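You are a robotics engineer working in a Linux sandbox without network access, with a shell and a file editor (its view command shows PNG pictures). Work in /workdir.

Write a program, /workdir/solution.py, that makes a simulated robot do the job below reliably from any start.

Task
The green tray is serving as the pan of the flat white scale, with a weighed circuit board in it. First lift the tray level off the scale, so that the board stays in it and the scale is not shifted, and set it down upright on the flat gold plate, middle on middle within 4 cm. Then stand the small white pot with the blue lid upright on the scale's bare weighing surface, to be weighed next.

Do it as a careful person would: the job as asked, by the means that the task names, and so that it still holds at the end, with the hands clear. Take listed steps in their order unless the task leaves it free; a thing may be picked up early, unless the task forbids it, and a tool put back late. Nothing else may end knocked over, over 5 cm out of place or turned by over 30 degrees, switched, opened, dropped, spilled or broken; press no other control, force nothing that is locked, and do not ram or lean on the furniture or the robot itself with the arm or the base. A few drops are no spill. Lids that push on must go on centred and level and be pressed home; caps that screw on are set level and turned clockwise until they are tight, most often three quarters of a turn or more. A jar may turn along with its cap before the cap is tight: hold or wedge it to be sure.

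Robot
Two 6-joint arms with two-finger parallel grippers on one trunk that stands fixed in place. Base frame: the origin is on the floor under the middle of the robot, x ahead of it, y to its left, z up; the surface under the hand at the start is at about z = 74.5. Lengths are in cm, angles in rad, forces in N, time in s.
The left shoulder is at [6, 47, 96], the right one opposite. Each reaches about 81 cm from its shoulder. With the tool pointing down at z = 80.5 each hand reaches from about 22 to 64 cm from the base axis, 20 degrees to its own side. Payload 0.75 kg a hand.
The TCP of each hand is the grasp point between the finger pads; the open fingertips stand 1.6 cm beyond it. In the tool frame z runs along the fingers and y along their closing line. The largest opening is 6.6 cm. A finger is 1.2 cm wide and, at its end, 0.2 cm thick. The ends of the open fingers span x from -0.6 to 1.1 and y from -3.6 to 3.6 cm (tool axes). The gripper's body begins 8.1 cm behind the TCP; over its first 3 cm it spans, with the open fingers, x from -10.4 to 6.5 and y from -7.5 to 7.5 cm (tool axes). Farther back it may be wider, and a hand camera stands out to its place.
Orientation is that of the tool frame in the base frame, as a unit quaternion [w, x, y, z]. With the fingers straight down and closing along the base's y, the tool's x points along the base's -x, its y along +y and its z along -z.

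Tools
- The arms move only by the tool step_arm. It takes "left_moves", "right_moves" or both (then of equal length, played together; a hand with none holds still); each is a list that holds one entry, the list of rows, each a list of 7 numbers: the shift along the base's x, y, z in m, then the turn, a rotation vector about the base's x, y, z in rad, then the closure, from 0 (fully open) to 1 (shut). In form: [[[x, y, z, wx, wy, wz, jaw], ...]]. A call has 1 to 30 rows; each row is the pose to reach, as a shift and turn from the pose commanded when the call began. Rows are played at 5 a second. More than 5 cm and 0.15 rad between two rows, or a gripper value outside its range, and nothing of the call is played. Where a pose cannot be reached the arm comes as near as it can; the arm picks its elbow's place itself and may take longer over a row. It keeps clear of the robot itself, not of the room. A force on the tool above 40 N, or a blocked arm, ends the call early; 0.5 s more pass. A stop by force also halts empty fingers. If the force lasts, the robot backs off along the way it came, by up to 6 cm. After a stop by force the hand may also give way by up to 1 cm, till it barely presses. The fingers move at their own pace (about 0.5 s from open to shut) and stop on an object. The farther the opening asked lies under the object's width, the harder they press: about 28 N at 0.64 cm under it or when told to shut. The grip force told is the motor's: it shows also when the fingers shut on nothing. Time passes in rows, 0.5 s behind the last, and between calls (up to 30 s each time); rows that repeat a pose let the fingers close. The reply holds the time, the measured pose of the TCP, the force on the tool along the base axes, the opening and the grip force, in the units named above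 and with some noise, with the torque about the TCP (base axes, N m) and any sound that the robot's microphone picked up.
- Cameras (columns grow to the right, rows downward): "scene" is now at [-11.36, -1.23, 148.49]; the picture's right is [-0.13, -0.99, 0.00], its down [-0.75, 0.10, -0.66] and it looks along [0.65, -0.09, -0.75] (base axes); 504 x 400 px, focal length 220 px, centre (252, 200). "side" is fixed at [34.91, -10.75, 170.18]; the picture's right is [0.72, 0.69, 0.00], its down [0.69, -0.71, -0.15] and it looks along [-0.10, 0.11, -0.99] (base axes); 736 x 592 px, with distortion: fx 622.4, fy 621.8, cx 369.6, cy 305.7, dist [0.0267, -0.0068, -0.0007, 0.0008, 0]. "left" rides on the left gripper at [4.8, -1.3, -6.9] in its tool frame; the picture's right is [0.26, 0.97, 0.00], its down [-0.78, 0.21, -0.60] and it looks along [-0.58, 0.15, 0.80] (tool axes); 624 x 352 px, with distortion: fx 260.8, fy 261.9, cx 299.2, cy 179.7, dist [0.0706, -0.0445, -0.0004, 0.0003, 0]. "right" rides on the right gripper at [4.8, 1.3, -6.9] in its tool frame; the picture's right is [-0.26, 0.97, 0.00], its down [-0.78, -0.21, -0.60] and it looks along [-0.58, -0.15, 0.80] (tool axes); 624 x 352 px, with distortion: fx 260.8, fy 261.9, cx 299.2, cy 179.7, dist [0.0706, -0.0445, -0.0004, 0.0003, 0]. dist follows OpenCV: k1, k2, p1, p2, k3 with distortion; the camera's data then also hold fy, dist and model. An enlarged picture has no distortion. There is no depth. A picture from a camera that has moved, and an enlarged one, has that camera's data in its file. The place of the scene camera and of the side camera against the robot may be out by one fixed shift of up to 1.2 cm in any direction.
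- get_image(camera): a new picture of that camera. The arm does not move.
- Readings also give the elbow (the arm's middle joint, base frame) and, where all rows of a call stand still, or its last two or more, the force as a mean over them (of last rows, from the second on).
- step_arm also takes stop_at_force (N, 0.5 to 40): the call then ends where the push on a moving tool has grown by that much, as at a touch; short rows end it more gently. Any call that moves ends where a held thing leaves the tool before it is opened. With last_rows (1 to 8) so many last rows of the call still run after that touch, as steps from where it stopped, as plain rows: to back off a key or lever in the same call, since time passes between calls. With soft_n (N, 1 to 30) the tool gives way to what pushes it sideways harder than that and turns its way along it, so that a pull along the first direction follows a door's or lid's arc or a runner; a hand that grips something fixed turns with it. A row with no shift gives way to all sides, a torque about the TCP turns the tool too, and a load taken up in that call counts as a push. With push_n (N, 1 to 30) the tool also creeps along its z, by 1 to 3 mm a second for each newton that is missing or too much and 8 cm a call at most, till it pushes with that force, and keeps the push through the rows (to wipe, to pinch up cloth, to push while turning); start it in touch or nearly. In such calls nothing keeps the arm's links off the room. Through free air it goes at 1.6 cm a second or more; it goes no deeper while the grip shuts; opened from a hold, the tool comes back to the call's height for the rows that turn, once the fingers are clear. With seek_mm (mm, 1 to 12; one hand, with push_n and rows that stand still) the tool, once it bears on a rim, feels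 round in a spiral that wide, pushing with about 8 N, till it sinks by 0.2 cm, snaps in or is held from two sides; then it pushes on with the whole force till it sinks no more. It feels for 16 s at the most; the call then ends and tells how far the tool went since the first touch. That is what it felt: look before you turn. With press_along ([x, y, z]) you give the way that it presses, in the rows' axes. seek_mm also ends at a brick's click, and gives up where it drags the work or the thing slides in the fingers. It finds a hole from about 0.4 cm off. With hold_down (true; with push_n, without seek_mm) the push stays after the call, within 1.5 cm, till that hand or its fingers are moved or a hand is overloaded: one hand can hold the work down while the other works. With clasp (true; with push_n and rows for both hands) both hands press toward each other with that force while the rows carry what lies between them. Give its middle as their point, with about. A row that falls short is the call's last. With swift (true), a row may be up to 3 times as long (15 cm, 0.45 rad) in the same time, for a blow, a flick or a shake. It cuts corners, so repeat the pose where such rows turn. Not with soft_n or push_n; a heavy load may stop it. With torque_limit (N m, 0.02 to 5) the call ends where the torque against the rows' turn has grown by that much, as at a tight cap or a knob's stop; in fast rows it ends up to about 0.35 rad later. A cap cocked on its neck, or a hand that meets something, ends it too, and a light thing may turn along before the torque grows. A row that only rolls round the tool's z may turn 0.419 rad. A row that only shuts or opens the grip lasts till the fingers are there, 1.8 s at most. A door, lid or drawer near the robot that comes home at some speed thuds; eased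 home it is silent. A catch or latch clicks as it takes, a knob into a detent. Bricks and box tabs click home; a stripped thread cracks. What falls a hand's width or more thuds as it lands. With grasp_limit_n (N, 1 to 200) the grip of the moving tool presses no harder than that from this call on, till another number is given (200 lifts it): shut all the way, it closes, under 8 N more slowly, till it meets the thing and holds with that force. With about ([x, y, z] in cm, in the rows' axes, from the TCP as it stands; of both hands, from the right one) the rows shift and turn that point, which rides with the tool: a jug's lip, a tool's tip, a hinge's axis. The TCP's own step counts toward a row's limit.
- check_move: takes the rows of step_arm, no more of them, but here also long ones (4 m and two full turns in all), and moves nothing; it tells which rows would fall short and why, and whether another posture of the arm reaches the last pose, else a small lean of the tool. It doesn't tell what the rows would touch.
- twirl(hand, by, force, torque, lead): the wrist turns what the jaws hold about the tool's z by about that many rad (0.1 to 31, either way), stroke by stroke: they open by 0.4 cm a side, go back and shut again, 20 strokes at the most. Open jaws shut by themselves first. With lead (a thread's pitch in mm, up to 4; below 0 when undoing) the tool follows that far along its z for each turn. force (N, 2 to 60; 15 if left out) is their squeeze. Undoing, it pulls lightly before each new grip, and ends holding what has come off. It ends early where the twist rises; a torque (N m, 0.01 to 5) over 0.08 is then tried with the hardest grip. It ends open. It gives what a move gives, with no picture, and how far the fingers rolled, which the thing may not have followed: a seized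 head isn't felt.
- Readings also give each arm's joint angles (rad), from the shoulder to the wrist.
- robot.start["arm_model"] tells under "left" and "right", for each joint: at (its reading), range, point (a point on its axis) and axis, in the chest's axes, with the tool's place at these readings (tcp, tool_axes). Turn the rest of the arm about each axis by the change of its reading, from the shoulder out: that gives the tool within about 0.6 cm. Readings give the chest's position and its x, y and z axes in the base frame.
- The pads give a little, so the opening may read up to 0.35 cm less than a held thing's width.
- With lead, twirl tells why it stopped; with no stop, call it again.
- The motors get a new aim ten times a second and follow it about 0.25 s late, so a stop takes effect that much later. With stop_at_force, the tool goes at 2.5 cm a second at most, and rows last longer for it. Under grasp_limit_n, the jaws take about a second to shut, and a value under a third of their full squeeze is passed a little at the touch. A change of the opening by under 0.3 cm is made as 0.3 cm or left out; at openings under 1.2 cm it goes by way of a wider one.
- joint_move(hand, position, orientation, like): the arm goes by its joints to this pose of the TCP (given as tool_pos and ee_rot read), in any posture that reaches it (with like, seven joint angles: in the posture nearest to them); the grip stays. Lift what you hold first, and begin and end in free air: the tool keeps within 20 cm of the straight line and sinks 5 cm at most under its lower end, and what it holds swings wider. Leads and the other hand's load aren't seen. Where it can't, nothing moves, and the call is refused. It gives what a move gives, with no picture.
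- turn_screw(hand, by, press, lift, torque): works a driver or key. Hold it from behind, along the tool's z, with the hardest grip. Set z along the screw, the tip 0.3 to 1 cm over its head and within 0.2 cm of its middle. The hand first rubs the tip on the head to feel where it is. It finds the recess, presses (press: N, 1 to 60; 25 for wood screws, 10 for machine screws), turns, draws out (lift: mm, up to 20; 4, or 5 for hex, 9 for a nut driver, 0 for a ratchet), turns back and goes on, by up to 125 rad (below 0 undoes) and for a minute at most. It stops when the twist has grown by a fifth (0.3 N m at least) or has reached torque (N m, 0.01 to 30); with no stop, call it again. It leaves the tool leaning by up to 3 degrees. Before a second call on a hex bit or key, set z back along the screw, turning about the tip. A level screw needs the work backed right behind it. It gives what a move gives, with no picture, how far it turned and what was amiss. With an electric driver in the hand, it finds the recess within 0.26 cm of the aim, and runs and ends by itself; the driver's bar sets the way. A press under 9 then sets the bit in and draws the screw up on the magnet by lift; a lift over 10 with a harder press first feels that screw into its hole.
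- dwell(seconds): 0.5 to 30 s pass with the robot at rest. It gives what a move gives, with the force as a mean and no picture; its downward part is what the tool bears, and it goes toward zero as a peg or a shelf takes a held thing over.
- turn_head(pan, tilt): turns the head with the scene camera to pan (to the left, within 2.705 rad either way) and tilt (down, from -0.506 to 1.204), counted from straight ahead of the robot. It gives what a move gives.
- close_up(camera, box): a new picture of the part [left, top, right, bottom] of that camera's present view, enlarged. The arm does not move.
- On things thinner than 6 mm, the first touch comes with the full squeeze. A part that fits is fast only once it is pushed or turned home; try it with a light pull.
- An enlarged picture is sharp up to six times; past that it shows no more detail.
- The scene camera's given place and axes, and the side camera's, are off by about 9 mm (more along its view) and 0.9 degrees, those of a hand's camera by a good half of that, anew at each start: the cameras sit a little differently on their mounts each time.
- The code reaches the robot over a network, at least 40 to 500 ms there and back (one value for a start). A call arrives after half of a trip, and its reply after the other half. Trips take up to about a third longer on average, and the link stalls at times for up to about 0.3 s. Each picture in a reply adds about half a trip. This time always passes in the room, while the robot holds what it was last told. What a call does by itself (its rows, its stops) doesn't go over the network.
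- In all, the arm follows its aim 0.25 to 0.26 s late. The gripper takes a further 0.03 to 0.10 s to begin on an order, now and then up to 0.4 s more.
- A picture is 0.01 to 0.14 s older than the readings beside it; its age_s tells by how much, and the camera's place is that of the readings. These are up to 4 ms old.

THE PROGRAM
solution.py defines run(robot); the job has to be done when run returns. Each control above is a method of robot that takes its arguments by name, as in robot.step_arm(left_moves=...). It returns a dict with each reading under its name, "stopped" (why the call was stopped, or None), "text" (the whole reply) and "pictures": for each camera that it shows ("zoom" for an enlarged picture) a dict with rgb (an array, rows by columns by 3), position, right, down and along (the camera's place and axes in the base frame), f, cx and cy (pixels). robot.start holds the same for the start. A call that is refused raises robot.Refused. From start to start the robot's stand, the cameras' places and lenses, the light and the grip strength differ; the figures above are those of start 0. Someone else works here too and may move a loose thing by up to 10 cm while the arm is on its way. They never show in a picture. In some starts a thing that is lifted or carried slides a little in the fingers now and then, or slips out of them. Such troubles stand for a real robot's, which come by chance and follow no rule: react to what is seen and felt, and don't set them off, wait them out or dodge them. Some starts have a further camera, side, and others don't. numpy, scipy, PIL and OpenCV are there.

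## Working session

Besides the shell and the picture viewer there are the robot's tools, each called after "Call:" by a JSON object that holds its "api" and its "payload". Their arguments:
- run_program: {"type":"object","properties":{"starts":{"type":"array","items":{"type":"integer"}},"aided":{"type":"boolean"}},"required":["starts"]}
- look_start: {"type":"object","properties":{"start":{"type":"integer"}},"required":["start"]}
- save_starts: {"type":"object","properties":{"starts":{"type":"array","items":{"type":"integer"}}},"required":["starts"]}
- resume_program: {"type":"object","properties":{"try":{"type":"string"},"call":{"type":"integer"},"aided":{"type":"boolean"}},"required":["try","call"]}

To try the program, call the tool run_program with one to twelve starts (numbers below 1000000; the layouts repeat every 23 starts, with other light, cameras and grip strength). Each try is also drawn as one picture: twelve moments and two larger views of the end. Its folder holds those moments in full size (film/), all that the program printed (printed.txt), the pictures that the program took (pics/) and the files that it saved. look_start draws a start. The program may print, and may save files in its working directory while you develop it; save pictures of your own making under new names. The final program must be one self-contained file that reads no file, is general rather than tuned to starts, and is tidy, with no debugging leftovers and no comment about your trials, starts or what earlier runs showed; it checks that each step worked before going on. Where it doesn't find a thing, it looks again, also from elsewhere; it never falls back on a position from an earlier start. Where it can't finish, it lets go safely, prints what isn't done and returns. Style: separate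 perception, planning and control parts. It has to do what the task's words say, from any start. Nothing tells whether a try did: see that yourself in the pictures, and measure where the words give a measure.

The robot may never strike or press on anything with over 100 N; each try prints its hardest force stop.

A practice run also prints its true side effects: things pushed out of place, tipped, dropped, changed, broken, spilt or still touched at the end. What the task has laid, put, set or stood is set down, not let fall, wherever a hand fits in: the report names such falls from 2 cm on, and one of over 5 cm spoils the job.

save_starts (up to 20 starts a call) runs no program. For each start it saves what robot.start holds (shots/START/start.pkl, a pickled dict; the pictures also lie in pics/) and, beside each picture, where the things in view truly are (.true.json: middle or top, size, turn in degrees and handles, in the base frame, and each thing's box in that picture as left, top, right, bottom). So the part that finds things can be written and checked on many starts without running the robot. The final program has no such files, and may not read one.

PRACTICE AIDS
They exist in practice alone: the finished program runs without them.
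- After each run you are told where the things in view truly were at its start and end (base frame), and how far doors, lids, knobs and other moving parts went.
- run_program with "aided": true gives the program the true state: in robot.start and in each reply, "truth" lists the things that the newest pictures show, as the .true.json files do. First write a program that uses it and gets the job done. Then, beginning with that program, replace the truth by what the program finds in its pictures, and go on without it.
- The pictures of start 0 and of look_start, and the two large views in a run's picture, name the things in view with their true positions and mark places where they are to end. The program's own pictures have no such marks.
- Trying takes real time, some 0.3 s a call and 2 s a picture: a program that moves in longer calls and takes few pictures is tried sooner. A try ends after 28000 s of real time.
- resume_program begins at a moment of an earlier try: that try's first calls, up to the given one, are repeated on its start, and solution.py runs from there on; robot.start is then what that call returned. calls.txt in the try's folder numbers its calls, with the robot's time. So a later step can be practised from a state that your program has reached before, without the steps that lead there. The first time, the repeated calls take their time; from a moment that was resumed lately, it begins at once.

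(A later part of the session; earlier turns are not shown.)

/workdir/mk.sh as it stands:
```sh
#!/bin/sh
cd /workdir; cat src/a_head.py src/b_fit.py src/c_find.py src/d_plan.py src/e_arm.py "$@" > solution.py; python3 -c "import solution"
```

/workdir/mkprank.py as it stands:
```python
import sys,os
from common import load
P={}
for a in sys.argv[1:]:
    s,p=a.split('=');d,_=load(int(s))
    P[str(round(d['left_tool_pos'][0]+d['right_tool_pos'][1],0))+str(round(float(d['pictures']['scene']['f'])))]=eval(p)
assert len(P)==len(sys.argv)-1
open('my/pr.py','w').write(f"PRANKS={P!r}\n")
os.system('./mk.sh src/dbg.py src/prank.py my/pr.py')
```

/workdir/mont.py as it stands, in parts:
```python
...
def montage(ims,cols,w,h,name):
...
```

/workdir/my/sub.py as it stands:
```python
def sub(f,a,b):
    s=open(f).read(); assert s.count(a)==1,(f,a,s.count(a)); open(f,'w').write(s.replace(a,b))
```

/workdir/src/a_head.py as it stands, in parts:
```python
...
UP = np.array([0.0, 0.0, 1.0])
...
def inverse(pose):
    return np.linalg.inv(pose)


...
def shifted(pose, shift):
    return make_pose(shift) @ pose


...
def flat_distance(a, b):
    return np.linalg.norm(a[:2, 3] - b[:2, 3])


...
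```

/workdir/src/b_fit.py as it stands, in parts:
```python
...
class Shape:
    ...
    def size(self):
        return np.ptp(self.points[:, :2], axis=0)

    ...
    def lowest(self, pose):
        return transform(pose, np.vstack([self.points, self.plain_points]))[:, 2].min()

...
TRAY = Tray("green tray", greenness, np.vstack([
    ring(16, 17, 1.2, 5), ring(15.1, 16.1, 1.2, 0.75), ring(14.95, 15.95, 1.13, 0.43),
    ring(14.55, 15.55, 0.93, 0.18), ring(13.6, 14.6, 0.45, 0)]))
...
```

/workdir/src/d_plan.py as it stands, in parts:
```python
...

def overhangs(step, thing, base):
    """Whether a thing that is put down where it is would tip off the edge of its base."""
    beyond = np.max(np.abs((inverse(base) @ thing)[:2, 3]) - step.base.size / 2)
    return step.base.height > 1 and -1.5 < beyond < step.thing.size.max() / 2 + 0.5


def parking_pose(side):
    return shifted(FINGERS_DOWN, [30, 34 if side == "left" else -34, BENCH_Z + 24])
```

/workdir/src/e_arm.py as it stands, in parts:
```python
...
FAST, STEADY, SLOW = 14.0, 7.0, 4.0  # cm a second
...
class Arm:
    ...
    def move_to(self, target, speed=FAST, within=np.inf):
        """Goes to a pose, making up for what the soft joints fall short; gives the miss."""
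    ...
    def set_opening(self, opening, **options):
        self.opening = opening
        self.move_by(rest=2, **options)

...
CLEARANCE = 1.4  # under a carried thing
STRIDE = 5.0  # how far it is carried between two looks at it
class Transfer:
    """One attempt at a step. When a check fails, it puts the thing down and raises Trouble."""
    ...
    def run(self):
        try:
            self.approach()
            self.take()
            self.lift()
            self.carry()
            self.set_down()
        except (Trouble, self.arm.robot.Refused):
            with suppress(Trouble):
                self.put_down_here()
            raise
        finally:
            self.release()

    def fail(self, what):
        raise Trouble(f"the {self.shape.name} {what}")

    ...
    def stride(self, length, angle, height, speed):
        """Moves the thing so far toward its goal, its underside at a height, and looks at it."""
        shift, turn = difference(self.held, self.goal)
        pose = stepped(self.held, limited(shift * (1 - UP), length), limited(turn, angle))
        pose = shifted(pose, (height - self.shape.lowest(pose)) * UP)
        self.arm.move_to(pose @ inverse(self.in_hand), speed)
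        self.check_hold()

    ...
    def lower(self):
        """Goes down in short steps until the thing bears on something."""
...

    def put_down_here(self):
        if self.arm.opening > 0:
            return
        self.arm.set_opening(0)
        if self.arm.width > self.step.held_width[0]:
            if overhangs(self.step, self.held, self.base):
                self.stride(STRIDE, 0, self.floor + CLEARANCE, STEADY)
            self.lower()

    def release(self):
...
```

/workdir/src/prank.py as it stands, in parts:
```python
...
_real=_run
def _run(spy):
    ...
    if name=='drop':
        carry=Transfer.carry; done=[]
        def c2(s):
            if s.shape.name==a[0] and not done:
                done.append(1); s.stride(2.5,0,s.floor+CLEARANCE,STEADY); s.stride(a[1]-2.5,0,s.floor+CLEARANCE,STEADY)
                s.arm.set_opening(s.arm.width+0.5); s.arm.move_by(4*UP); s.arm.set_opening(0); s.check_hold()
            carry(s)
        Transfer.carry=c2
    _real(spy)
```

View /workdir/runs/014_start119/film.png

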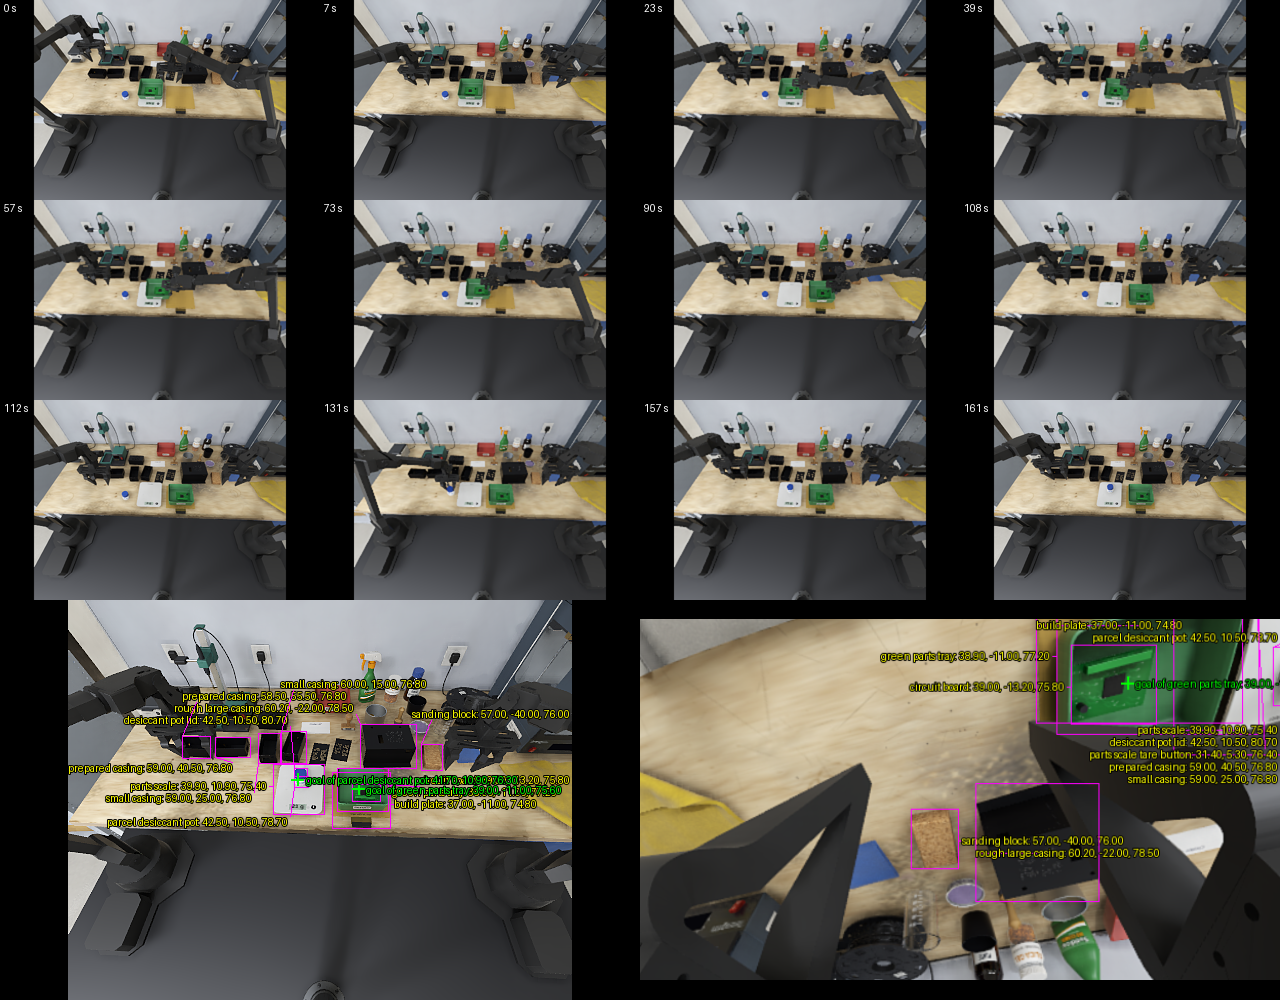

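```bash
cd /workdir && sed -n 1,100p runs/014_start119/calls.txt | cut -c1-140 | grep -v close_up; ls runs/014_start119/pics | grep png | tr '\n' ' '; cat mont.py
```

```text
1 2.1 s step_arm
2 5.5 s step_arm
3 5.8 s get_image
5 7.0 s get_image
7 11.5 s step_arm
9 12.2 s get_image
10 14.2 s step_arm
12 14.9 s get_image
13 17.2 s step_arm
15 19.2 s step_arm
17 21.1 s step_arm
19 23.1 s step_arm
21 25.0 s step_arm
24 27.5 s step_arm
27 29.8 s step_arm
28 30.9 s step_arm
29 32.1 s step_arm
30 33.2 s step_arm
31 34.4 s step_arm
32 35.6 s step_arm
33 36.7 s step_arm
34 37.9 s step_arm
35 39.0 s step_arm
36 40.2 s step_arm
37 41.4 s step_arm
38 42.5 s step_arm
39 43.7 s step_arm
40 44.8 s step_arm
41 46.0 s step_arm
42 47.2 s step_arm
43 48.3 s step_arm
44 49.5 s step_arm
45 50.6 s step_arm
46 51.7 s step_arm
47 53.3 s step_arm
48 54.9 s step_arm
49 57.1 s step_arm
50 58.6 s step_arm
51 62.0 s step_arm
52 62.2 s get_image
55 66.8 s step_arm
57 67.5 s get_image
58 69.4 s step_arm
60 70.0 s get_image
61 72.4 s step_arm
63 74.3 s step_arm
65 76.3 s step_arm
67 78.3 s step_arm
69 79.9 s step_arm
72 82.5 s step_arm
75 85.0 s step_arm
78 87.7 s step_arm
81 89.7 s step_arm
84 92.3 s step_arm
86 94.2 s step_arm
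88 95.9 s step_arm
89 97.1 s step_arm
90 98.2 s step_arm
91 99.4 s step_arm
92 100.5 s step_arm
93 102.1 s step_arm
94 104.3 s step_arm
95 105.8 s step_arm
96 108.2 s step_arm
97 108.4 s get_image
000_left.png 000_right.png 000_scene.png 000_side.png 004_scene.png 005_zoom.png 006_scene.png 007_zoom.png 009_zoom.png 010_right.png 013_zoom.png 014_right.png 016_zoom.png 019_zoom.png 021_zoom.png 024_zoom.png 026_zoom.png 027_zoom.png 029_zoom.png 030_zoom.png 062_scene.png 063_zoom.png 064_zoom.png 066_zoom.png 067_right.png 070_zoom.png 071_right.png 073_zoom.png 076_zoom.png 078_zoom.png 081_zoom.png 083_zoom.png 084_zoom.png 086_zoom.png 087_zoom.png 090_zoom.png 091_zoom.png 093_zoom.png 094_zoom.png 096_zoom.png 097_zoom.png 100_zoom.png 102_zoom.png 115_scene.png 116_zoom.png 117_zoom.png 118_zoom.png 119_scene.png 120_zoom.png 121_scene.png 122_zoom.png 124_zoom.png 125_left.png 127_left.png 128_left.png 132_left.png 135_left.png 137_left.png 139_left.png 140_zoom.png 143_left.png 144_zoom.png 146_left.png 147_zoom.png 149_left.png 150_zoom.png 153_left.png 154_zoom.png 156_left.png 169_scene.png 170_zoom.png 171_zoom.png 172_zoom.png 173_scene.png 174_zoom.png 175_zoom.png import pickle,cv2,numpy as np,sys
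def montage(ims,cols,w,h,name):
    rows=(len(ims)+cols-1)//cols
    M=np.zeros((rows*h,cols*w,3),np.uint8)
    for i,(t,im) in enumerate(ims):
        s=min(w/im.shape[1],h/im.shape[0])
        r=cv2.resize(im,(int(im.shape[1]*s),int(im.shape[0]*s)),interpolation=cv2.INTER_AREA if s<1 else cv2.INTER_CUBIC).copy()
        cv2.putText(r,str(t),(3,14),0,0.5,(255,0,255),1)
        M[i//cols*h:i//cols*h+r.shape[0],i%cols*w:i%cols*w+r.shape[1]]=r
    cv2.imwrite(name,M[...,::-1])
if __name__=='__main__':
    D=[pickle.load(open(f'shots/{s}/start.pkl','rb')) for s in range(40)]
    for c in ['scene','side','left','right']:
        print(c,set(d['pictures'][c]['rgb'].shape for d in D), min(d['pictures'][c]['f'] for d in D), max(d['pictures'][c]['f'] for d in D))
    montage([(s,D[s]['pictures']['scene']['rgb']) for s in range(12)],4,480,380,'my/scene.png')
    montage([(s,D[s]['pictures']['side']['rgb']) for s in range(12)],4,480,380,'my/side.png')
    montage([(s,D[s]['pictures']['right']['rgb']) for s in range(20)],4,480,272,'my/right.png')
```

```bash
cd /workdir && cp solution.py my/solution_014.py && ./mk.sh src/dbg.py && python3 - <<'E'
from mont import *
R='runs/014_start119/'
import glob
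ims=[(n,cv2.imread(R+f'pics/{n}.png')[...,::-1]) for n in '019_zoom 024_zoom 026_zoom 029_zoom 063_zoom 066_zoom 073_zoom 078_zoom'.split()]
montage(ims,4,470,373,'my/o1.png')
E
```

```text
(no output)
```

View /workdir/my/o1.png

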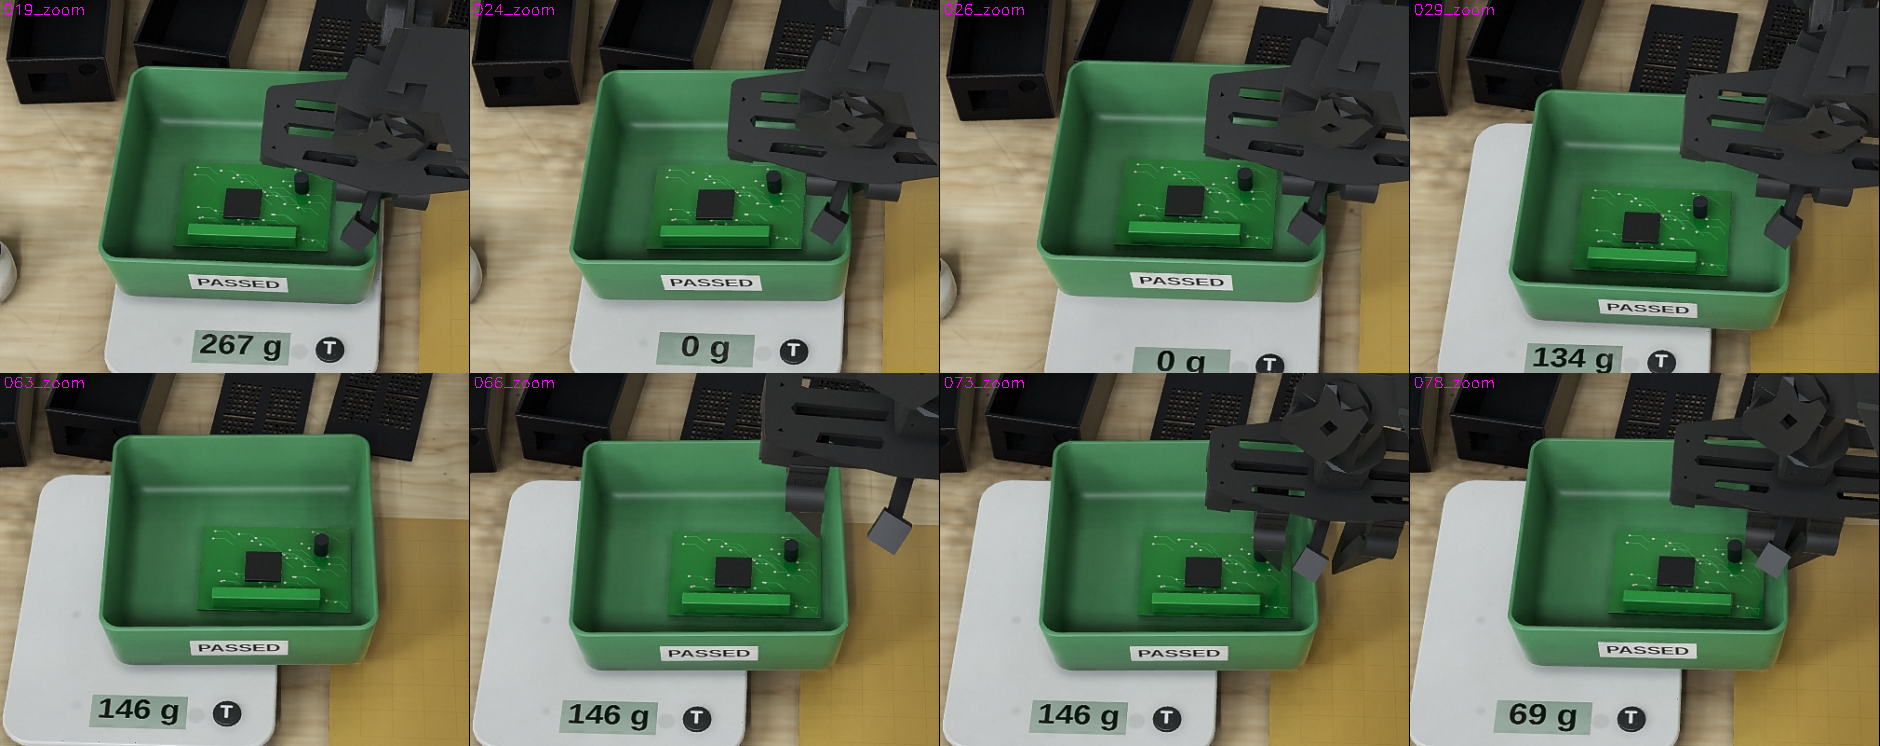

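Call:
{"api": "run_program", "payload": {"starts": [119,130], "aided": true}}

```text
start 119: the program ran to its end; ended at 106 s after 103 calls; force stops 0; side effects: none; picture: runs/015_start119/film.png
truly, at the start (base frame, cm): green parts tray middle [42.0, 10.0, 78.8], turned -90.0 degrees; build plate middle [37.0, -11.0, 74.8], turned -90.0 degrees; parcel desiccant pot middle [37.0, 28.0, 76.9], turned -90.0 degrees; parts scale pan top [41.8, 10.0, 76.3], turned -90.0 degrees; parts scale middle [40.0, 10.0, 75.4], turned -90.0 degrees; parts scale tare button middle [31.4, 4.5, 76.4], slid to -0.0 (shut 0.0, open 0.2); circuit board middle [42.0, 10.0, 77.4], turned -90.0 degrees; desiccant pot lid middle [37.0, 28.0, 78.9], turned -90.0 degrees; prepared casing middle [59.0, 40.5, 76.8], turned 3.0 degrees; vented lid middle [58.0, 4.5, 74.7], turned -97.0 degrees; vented lid middle [61.0, -4.5, 74.7], turned -101.0 degrees; small casing middle [59.0, 25.0, 76.8], turned -86.0 degrees; prepared casing middle [58.5, 55.5, 76.8], turned -2.0 degrees; rough large casing middle [60.2, -22.0, 78.5], turned 93.0 degrees; small casing middle [60.0, 15.0, 76.8], turned -99.0 degrees; press power switch middle [75.5, 38.7, 79.0], turned to -12.0 degrees (shut -12.0, open 12.0)
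truly, at the end (base frame, cm): green parts tray middle [39.0, -11.1, 77.2], turned -90.0 degrees; build plate middle [37.0, -11.0, 74.8], turned -90.0 degrees; parcel desiccant pot middle [42.5, 9.7, 78.7], turned -85.0 degrees; parts scale pan top [41.8, 10.0, 76.3], turned -90.0 degrees; parts scale middle [40.0, 10.0, 75.4], turned -90.0 degrees; circuit board middle [39.0, -11.1, 75.8], turned -90.0 degrees; desiccant pot lid middle [42.5, 9.7, 80.7], turned -85.0 degrees; sanding block middle [57.0, -40.0, 76.0], turned -5.0 degrees; rough large casing middle [60.2, -22.0, 78.5], turned 93.0 degrees; prepared casing middle [59.0, 40.5, 76.8], turned 3.0 degrees; parts scale tare button middle [31.4, 4.5, 76.4], slid to -0.0 (shut 0.0, open 0.2); small casing middle [59.0, 25.0, 76.8], turned -86.0 degrees; small casing middle [60.0, 15.0, 76.8], turned -99.0 degrees; prepared casing middle [58.5, 55.5, 76.8], turned -2.0 degrees
truly, parts that move: parts scale tare button slides from 0 (shut) to 2 (open) mm: -0 at the start, -0 to -0 on the way, -0 at the end; press power switch turns from -12 (shut) to 12 (open) degrees: -12 at the start, -12 to -12 on the way, -12 at the end
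Done: the tray is on the gold plate and the pot stands on the scale.

start 130: the program ran to its end; ended at 152 s after 136 calls; force stops 0; side effects: none; picture: runs/015_start130/film.png
truly, at the start (base frame, cm): green parts tray middle [37.0, 5.0, 78.8], turned -90.0 degrees; build plate middle [32.0, -16.0, 74.8], turned -90.0 degrees; parcel desiccant pot middle [32.0, 23.0, 76.9], turned -90.0 degrees; parts scale pan top [36.8, 5.0, 76.3], turned -90.0 degrees; parts scale middle [35.0, 5.0, 75.4], turned -90.0 degrees; parts scale tare button middle [26.4, -0.5, 76.4], slid to -0.0 (shut 0.0, open 0.2); circuit board middle [37.0, 5.0, 77.4], turned -90.0 degrees; desiccant pot lid middle [32.0, 23.0, 78.9], turned -90.0 degrees; vented lid middle [53.0, -0.5, 74.7], turned -97.0 degrees; vented lid middle [56.0, -9.5, 74.7], turned -101.0 degrees; rough large casing middle [55.1, -27.1, 78.5], turned 93.0 degrees; small casing middle [55.0, 10.0, 76.8], turned -99.0 degrees; small casing middle [54.0, 20.0, 76.8], turned -86.0 degrees; prepared casing middle [54.0, 35.5, 76.8], turned 3.0 degrees; rubber stamp middle [69.5, -12.5, 78.4], turned -90.0 degrees
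truly, at the end (base frame, cm): green parts tray middle [34.0, -16.0, 77.2], turned -90.0 degrees; build plate middle [32.0, -16.0, 74.8], turned -90.0 degrees; parcel desiccant pot middle [36.9, 4.3, 78.7], turned -85.0 degrees; parts scale pan top [36.8, 5.0, 76.3], turned -90.0 degrees; parts scale middle [35.0, 5.0, 75.4], turned -90.0 degrees; circuit board middle [34.0, -16.1, 75.8], turned -90.0 degrees; sanding block middle [52.0, -45.0, 76.0], turned -5.0 degrees; rough large casing middle [55.1, -27.1, 78.5], turned 93.0 degrees; desiccant pot lid middle [36.9, 4.3, 80.7], turned -85.0 degrees; prepared casing middle [54.0, 35.5, 76.8], turned 3.0 degrees; small casing middle [54.0, 20.0, 76.8], turned -86.0 degrees; prepared casing middle [53.5, 50.5, 76.8], turned -2.0 degrees; parts scale tare button middle [26.4, -0.5, 76.4], slid to -0.0 (shut 0.0, open 0.2); small casing middle [55.0, 10.0, 76.8], turned -99.0 degrees; wiping cloth middle [55.4, -60.5, 74.8], its own corners [[50.0, -55.5, 74.6], [49.8, -56.0, 74.8], [50.0, -56.1, 75.0], [50.3, -55.7, 75.2]], 27% lying open; vented lid middle [56.0, -9.5, 74.7], turned -101.0 degrees
truly, parts that move: parts scale tare button slides from 0 (shut) to 2 (open) mm: -0 at the start, -0 to -0 on the way, -0 at the end
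Looking again: the green tray has slid too far in the fingers.
Done: the tray is on the gold plate and the pot stands on the scale.
```

```bash
cd /workdir && python3 - <<'E'
import sys; sys.path.insert(0,'my')
from sub import sub
sub('src/e_arm.py','''    def put_down_here(self):
        if self.arm.opening > 0:
            return
        self.arm.set_opening(0)
        if self.arm.width > self.step.held_width[0]:
            if overhangs(self.step, self.held, self.base):
                self.stride(STRIDE, 0, self.floor + CLEARANCE, STEADY)
            self.lower()
''','''    def put_down_safely(self):
        """Takes the thing to the nearer end of its way; between them lies the scale's edge."""
        if self.arm.opening > 0:
            return
        self.arm.set_opening(0)
        if self.arm.width <= self.step.held_width[0]:
            return
        end = min(self.thing, self.goal, key=lambda pose: flat_distance(pose, self.held))
        tool, bottom = end @ inverse(self.in_hand), self.shape.lowest(end)
        self.arm.move_to(shifted(tool, (self.floor + CLEARANCE / 2 - bottom) * UP), SLOW, within=1)
        if end is self.goal:
            self.floor = bottom
            self.lower()
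        else:  # not pressed down: where it was taken from, it may stand out over the edge
            self.arm.move_to(tool, SLOW, within=0.35)
''')
sub('src/e_arm.py','self.put_down_here()','self.put_down_safely()')
sub('src/d_plan.py','''def overhangs(step, thing, base):
    """Whether a thing that is put down where it is would tip off the edge of its base."""
    beyond = np.max(np.abs((inverse(base) @ thing)[:2, 3]) - step.base.size / 2)
    return step.base.height > 1 and -1.5 < beyond < step.thing.size.max() / 2 + 0.5


''','')
sub('src/prank.py','''    _real(spy)''','''    if name=='shallow':
        take=Transfer.take; chk=Transfer.check_grip_depth; done=[]
        def t2(s):
            if s.shape not in done:
                done.append(s.shape); s.prank=a[0 if s.shape is TRAY else 1]
                s.arm.move_to(shifted(s.arm.pose,s.prank[0]*UP),SLOW,within=0.2)
            take(s)
        def k2(s):
            if not hasattr(s,'prank'): return chk(s)
            if flat_distance(s.held,s.thing)>s.prank[1]: s.fail('PRANK slid')
        Transfer.take=t2; Transfer.check_grip_depth=k2
    _real(spy)''')
E
python3 mkprank.py "1=('shallow',(1.7,3),(1.0,3))" "3=('shallow',(1.7,8),(1.0,8))" "5=('shallow',(1.7,13),(1.0,13))" "7=('shallow',(1.4,13),(1.2,-1))" "8=('shallow',(2.0,-1),(1.2,8))"
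```

```text
(no output)
```

Call:
{"api": "run_program", "payload": {"starts": [1,3,5,7,8], "aided": true}}

```text
start 1: the program ran to its end; ended at 164 s after 167 calls; force stops 0; side effects: none; picture: runs/016_start1/film.png
truly, at the start (base frame, cm): green parts tray middle [42.0, 10.0, 78.8], turned -90.0 degrees; build plate middle [37.0, -11.0, 74.8], turned -90.0 degrees; parcel desiccant pot middle [37.0, 28.0, 76.9], turned -90.0 degrees; parts scale pan top [41.8, 10.0, 76.3], turned -90.0 degrees; parts scale middle [40.0, 10.0, 75.4], turned -90.0 degrees; parts scale tare button middle [31.4, 4.5, 76.4], slid to -0.0 (shut 0.0, open 0.2); desiccant pot lid middle [37.0, 28.0, 78.9], turned -90.0 degrees; circuit board middle [42.0, 10.0, 77.4], turned -90.0 degrees; rough large casing middle [60.1, -22.1, 78.5], turned 93.0 degrees; vented lid middle [61.0, -4.5, 74.7], turned -101.0 degrees; vented lid middle [58.0, 4.5, 74.7], turned -97.0 degrees; small casing middle [59.0, 25.0, 76.8], turned -86.0 degrees; small casing middle [60.0, 15.0, 76.8], turned -99.0 degrees; prepared casing middle [59.0, 40.5, 76.8], turned 3.0 degrees
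truly, at the end (base frame, cm): green parts tray middle [38.7, -10.9, 77.2], turned -89.0 degrees; build plate middle [37.0, -11.0, 74.8], turned -90.0 degrees; parcel desiccant pot middle [41.8, 9.2, 78.7], turned -93.0 degrees; parts scale pan top [41.8, 10.0, 76.3], turned -90.0 degrees; parts scale middle [40.0, 10.0, 75.4], turned -90.0 degrees; desiccant pot lid middle [41.8, 9.2, 80.7], turned -93.0 degrees; circuit board middle [38.7, -11.0, 75.8], turned -89.0 degrees; sanding block middle [57.0, -40.0, 76.0], turned -5.0 degrees; parts scale tare button middle [31.4, 4.5, 76.4], slid to -0.0 (shut 0.0, open 0.2); prepared casing middle [59.0, 40.5, 76.8], turned 3.0 degrees; small casing middle [59.0, 25.0, 76.8], turned -86.0 degrees; rough large casing middle [60.1, -22.1, 78.5], turned 93.0 degrees; small casing middle [60.0, 15.0, 76.8], turned -99.0 degrees; prepared casing middle [58.5, 55.5, 76.8], turned -2.0 degrees; wiping cloth middle [60.4, -55.5, 74.8], its own corners [[55.0, -50.5, 74.6], [54.8, -51.0, 74.8], [55.0, -51.1, 75.0], [55.3, -50.7, 75.2]], 27% lying open
truly, parts that move: parts scale tare button slides from 0 (shut) to 2 (open) mm: -0 at the start, -0 to -0 on the way, -0 at the end
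PRANK shallow [(1.7, 3), (1.0, 3)]
Looking again: the green tray PRANK slid.
Looking again: the pot PRANK slid.
Done: the tray is on the gold plate and the pot stands on the scale.

start 3: the program ran to its end; ended at 118 s after 128 calls; force stops 0; side effects: none; picture: runs/016_start3/film.png
truly, at the start (base frame, cm): green parts tray middle [42.0, 5.0, 78.8], turned -90.0 degrees; build plate middle [37.0, -16.0, 74.8], turned -90.0 degrees; parcel desiccant pot middle [37.0, 23.0, 76.9], turned -90.0 degrees; parts scale pan top [41.8, 5.0, 76.3], turned -90.0 degrees; parts scale middle [40.0, 5.0, 75.4], turned -90.0 degrees; parts scale tare button middle [31.4, -0.5, 76.4], slid to -0.0 (shut 0.0, open 0.2); desiccant pot lid middle [37.0, 23.0, 78.9], turned -90.0 degrees; circuit board middle [42.0, 5.0, 77.4], turned -90.0 degrees; vented lid middle [58.0, -0.5, 74.7], turned -97.0 degrees; small casing middle [59.0, 20.0, 76.8], turned -86.0 degrees; vented lid middle [61.0, -9.5, 74.7], turned -101.0 degrees; rough large casing middle [60.2, -27.0, 78.5], turned 93.0 degrees; small casing middle [60.0, 10.0, 76.8], turned -99.0 degrees; prepared casing middle [59.0, 35.5, 76.8], turned 3.0 degrees
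truly, at the end (base frame, cm): green parts tray middle [38.9, -16.0, 77.2], turned -89.0 degrees; build plate middle [37.0, -16.0, 74.8], turned -90.0 degrees; parcel desiccant pot middle [41.8, 5.0, 78.7], turned -91.0 degrees; parts scale pan top [41.8, 5.0, 76.3], turned -90.0 degrees; parts scale middle [40.0, 5.0, 75.4], turned -90.0 degrees; circuit board middle [38.9, -16.3, 75.8], turned -89.0 degrees; rough large casing middle [60.2, -27.0, 78.5], turned 93.0 degrees; sanding block middle [57.0, -45.0, 76.0], turned -5.0 degrees; prepared casing middle [59.0, 35.5, 76.8], turned 3.0 degrees; desiccant pot lid middle [41.8, 5.0, 80.7], turned -91.0 degrees; small casing middle [59.0, 20.0, 76.8], turned -86.0 degrees; prepared casing middle [58.5, 50.5, 76.8], turned -2.0 degrees; parts scale tare button middle [31.4, -0.5, 76.4], slid to -0.0 (shut 0.0, open 0.2); vented lid middle [61.0, -9.5, 74.7], turned -101.0 degrees
truly, parts that move: parts scale tare button slides from 0 (shut) to 2 (open) mm: -0 at the start, -0 to -0 on the way, -0 at the end
PRANK shallow [(1.7, 8), (1.0, 8)]
Looking again: the green tray PRANK slid.
Looking again: the pot PRANK slid.
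Done: the tray is on the gold plate and the pot stands on the scale.

start 5: the program ran to its end; ended at 94 s after 95 calls; force stops 0; side effects: none; picture: runs/016_start5/film.png
truly, at the start (base frame, cm): green parts tray middle [37.0, 5.0, 78.8], turned -90.0 degrees; build plate middle [32.0, -16.0, 74.8], turned -90.0 degrees; parcel desiccant pot middle [32.0, 23.0, 76.9], turned -90.0 degrees; parts scale pan top [36.8, 5.0, 76.3], turned -90.0 degrees; parts scale middle [35.0, 5.0, 75.4], turned -90.0 degrees; desiccant pot lid middle [32.0, 23.0, 78.9], turned -90.0 degrees; parts scale tare button middle [26.4, -0.5, 76.4], slid to -0.0 (shut 0.0, open 0.2); circuit board middle [37.0, 5.0, 77.4], turned -90.0 degrees; small casing middle [54.0, 20.0, 76.8], turned -86.0 degrees; small casing middle [55.0, 10.0, 76.8], turned -99.0 degrees; vented lid middle [53.0, -0.5, 74.7], turned -97.0 degrees; rough large casing middle [55.2, -27.0, 78.5], turned 93.0 degrees; vented lid middle [56.0, -9.5, 74.7], turned -101.0 degrees; prepared casing middle [54.0, 35.5, 76.8], turned 3.0 degrees
truly, at the end (base frame, cm): green parts tray middle [34.5, -15.6, 77.2], turned -90.0 degrees; build plate middle [32.0, -16.0, 74.8], turned -90.0 degrees; parcel desiccant pot middle [37.2, 4.9, 78.7], turned -94.0 degrees; parts scale pan top [36.8, 5.0, 76.3], turned -90.0 degrees; parts scale middle [35.0, 5.0, 75.4], turned -90.0 degrees; circuit board middle [34.5, -15.9, 75.8], turned -90.0 degrees; rough large casing middle [55.2, -27.0, 78.5], turned 93.0 degrees; sanding block middle [52.0, -45.0, 76.0], turned -5.0 degrees; prepared casing middle [54.0, 35.5, 76.8], turned 3.0 degrees; desiccant pot lid middle [37.2, 4.9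, 80.7], turned -94.0 degrees; small casing middle [54.0, 20.0, 76.8], turned -86.0 degrees; prepared casing middle [53.5, 50.5, 76.8], turned -2.0 degrees; parts scale tare button middle [26.4, -0.5, 76.4], slid to -0.0 (shut 0.0, open 0.2); small casing middle [55.0, 10.0, 76.8], turned -99.0 degrees; vented lid middle [56.0, -9.5, 74.7], turned -101.0 degrees; wiping cloth middle [55.4, -60.4, 74.8], its own corners [[50.0, -55.5, 74.6], [49.8, -56.0, 74.8], [50.1, -56.1, 75.0], [50.3, -55.6, 75.2]], 27% lying open
truly, parts that move: parts scale tare button slides from 0 (shut) to 2 (open) mm: -0 at the start, -0 to -0 on the way, -0 at the end
PRANK shallow [(1.7, 13), (1.0, 13)]
Looking again: the green tray PRANK slid.
Looking again: the pot PRANK slid.
Done: the tray is on the gold plate and the pot stands on the scale.

start 7: the program ran to its end; ended at 143 s after 127 calls; force stops 0; side effects: none; picture: runs/016_start7/film.png
truly, at the start (base frame, cm): green parts tray middle [42.0, 10.0, 78.8], turned -90.0 degrees; build plate middle [37.0, -11.0, 74.8], turned -90.0 degrees; parcel desiccant pot middle [37.0, 28.0, 76.9], turned -90.0 degrees; parts scale pan top [41.8, 10.0, 76.3], turned -90.0 degrees; parts scale middle [40.0, 10.0, 75.4], turned -90.0 degrees; parts scale tare button middle [31.4, 4.5, 76.4], slid to -0.0 (shut 0.0, open 0.2); circuit board middle [42.0, 10.0, 77.4], turned -90.0 degrees; desiccant pot lid middle [37.0, 28.0, 78.9], turned -90.0 degrees; vented lid middle [58.0, 4.5, 74.7], turned -97.0 degrees; vented lid middle [61.0, -4.5, 74.7], turned -101.0 degrees; small casing middle [59.0, 25.0, 76.8], turned -86.0 degrees; rough large casing middle [60.1, -22.1, 78.5], turned 93.0 degrees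; small casing middle [60.0, 15.0, 76.8], turned -99.0 degrees; prepared casing middle [59.0, 40.5, 76.8], turned 3.0 degrees; rubber stamp middle [74.5, -7.5, 78.4], turned -90.0 degrees; prepared casing middle [58.5, 55.5, 76.8], turned -2.0 degrees
truly, at the end (base frame, cm): green parts tray middle [39.3, -10.5, 77.2], turned -90.0 degrees; build plate middle [37.0, -11.0, 74.8], turned -90.0 degrees; parcel desiccant pot middle [41.3, 9.4, 78.7], turned -93.0 degrees; parts scale pan top [41.8, 10.0, 76.3], turned -90.0 degrees; parts scale middle [40.0, 10.0, 75.4], turned -90.0 degrees; circuit board middle [39.3, -10.4, 75.8], turned -90.0 degrees; desiccant pot lid middle [41.3, 9.4, 80.7], turned -93.0 degrees; sanding block middle [57.0, -40.0, 76.0], turned -5.0 degrees; rough large casing middle [60.1, -22.1, 78.5], turned 93.0 degrees; prepared casing middle [59.0, 40.5, 76.8], turned 3.0 degrees; small casing middle [59.0, 25.0, 76.8], turned -86.0 degrees; parts scale tare button middle [31.4, 4.5, 76.4], slid to -0.0 (shut 0.0, open 0.2); prepared casing middle [58.5, 55.5, 76.8], turned -2.0 degrees; small casing middle [60.0, 15.0, 76.8], turned -99.0 degrees; wiping cloth middle [60.4, -55.5, 74.8], its own corners [[55.0, -50.5, 74.6], [54.8, -51.0, 74.8], [55.0, -51.1, 75.0], [55.3, -50.7, 75.2]], 27% lying open
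truly, parts that move: parts scale tare button slides from 0 (shut) to 2 (open) mm: -0 at the start, -0 to -0 on the way, -0 at the end
PRANK shallow [(1.4, 13), (1.2, -1)]
Looking again: the green tray PRANK slid.
Looking again: the pot PRANK slid.
Done: the tray is on the gold plate and the pot stands on the scale.

start 8: the program ran to its end; ended at 106 s after 123 calls; force stops 0; side effects: none; picture: runs/016_start8/film.png
truly, at the start (base frame, cm): green parts tray middle [37.0, 5.0, 78.8], turned -90.0 degrees; build plate middle [32.0, -16.0, 74.8], turned -90.0 degrees; parcel desiccant pot middle [32.0, 23.0, 76.9], turned -90.0 degrees; parts scale pan top [36.8, 5.0, 76.3], turned -90.0 degrees; parts scale middle [35.0, 5.0, 75.4], turned -90.0 degrees; desiccant pot lid middle [32.0, 23.0, 78.9], turned -90.0 degrees; parts scale tare button middle [26.4, -0.5, 76.4], slid to -0.0 (shut 0.0, open 0.2); circuit board middle [37.0, 5.0, 77.4], turned -90.0 degrees; small casing middle [54.0, 20.0, 76.8], turned -86.0 degrees; vented lid middle [53.0, -0.5, 74.7], turned -97.0 degrees; small casing middle [55.0, 10.0, 76.8], turned -99.0 degrees; vented lid middle [56.0, -9.5, 74.7], turned -101.0 degrees; prepared casing middle [54.0, 35.5, 76.8], turned 3.0 degrees; rough large casing middle [55.1, -27.1, 78.5], turned 93.0 degrees; vented lid middle [71.0, 21.0, 79.2], turned -2.0 degrees; rubber stamp middle [69.5, -12.5, 78.4], turned -90.0 degrees
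truly, at the end (base frame, cm): green parts tray middle [34.0, -15.8, 77.2], turned -90.0 degrees; build plate middle [32.0, -16.0, 74.8], turned -90.0 degrees; parcel desiccant pot middle [37.0, 4.4, 78.7], turned -90.0 degrees; parts scale pan top [36.8, 5.0, 76.3], turned -90.0 degrees; parts scale middle [35.0, 5.0, 75.4], turned -90.0 degrees; circuit board middle [34.0, -16.3, 75.8], turned -90.0 degrees; rough large casing middle [55.1, -27.1, 78.5], turned 93.0 degrees; sanding block middle [52.0, -45.0, 76.0], turned -5.0 degrees; prepared casing middle [54.0, 35.5, 76.8], turned 3.0 degrees; desiccant pot lid middle [37.0, 4.4, 80.7], turned -90.0 degrees; small casing middle [54.0, 20.0, 76.8], turned -86.0 degrees; prepared casing middle [53.5, 50.5, 76.8], turned -2.0 degrees; parts scale tare button middle [26.4, -0.5, 76.4], slid to -0.0 (shut 0.0, open 0.2); small casing middle [55.0, 10.0, 76.8], turned -99.0 degrees; wiping cloth middle [55.4, -60.5, 74.8], its own corners [[50.0, -55.5, 74.6], [49.8, -56.0, 74.8], [50.0, -56.1, 75.0], [50.3, -55.7, 75.2]], 27% lying open; vented lid middle [56.0, -9.5, 74.7], turned -101.0 degrees
truly, parts that move: parts scale tare button slides from 0 (shut) to 2 (open) mm: -0 at the start, -0 to -0 on the way, -0 at the end; first brass insert of the left prepared casing slides from 0 (shut) to 5 (open) mm: 0 at the start, 0 to 0 on the way, 0 at the end
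PRANK shallow [(2.0, -1), (1.2, 8)]
Looking again: the green tray PRANK slid.
Looking again: the pot PRANK slid.
Done: the tray is on the gold plate and the pot stands on the scale.
```

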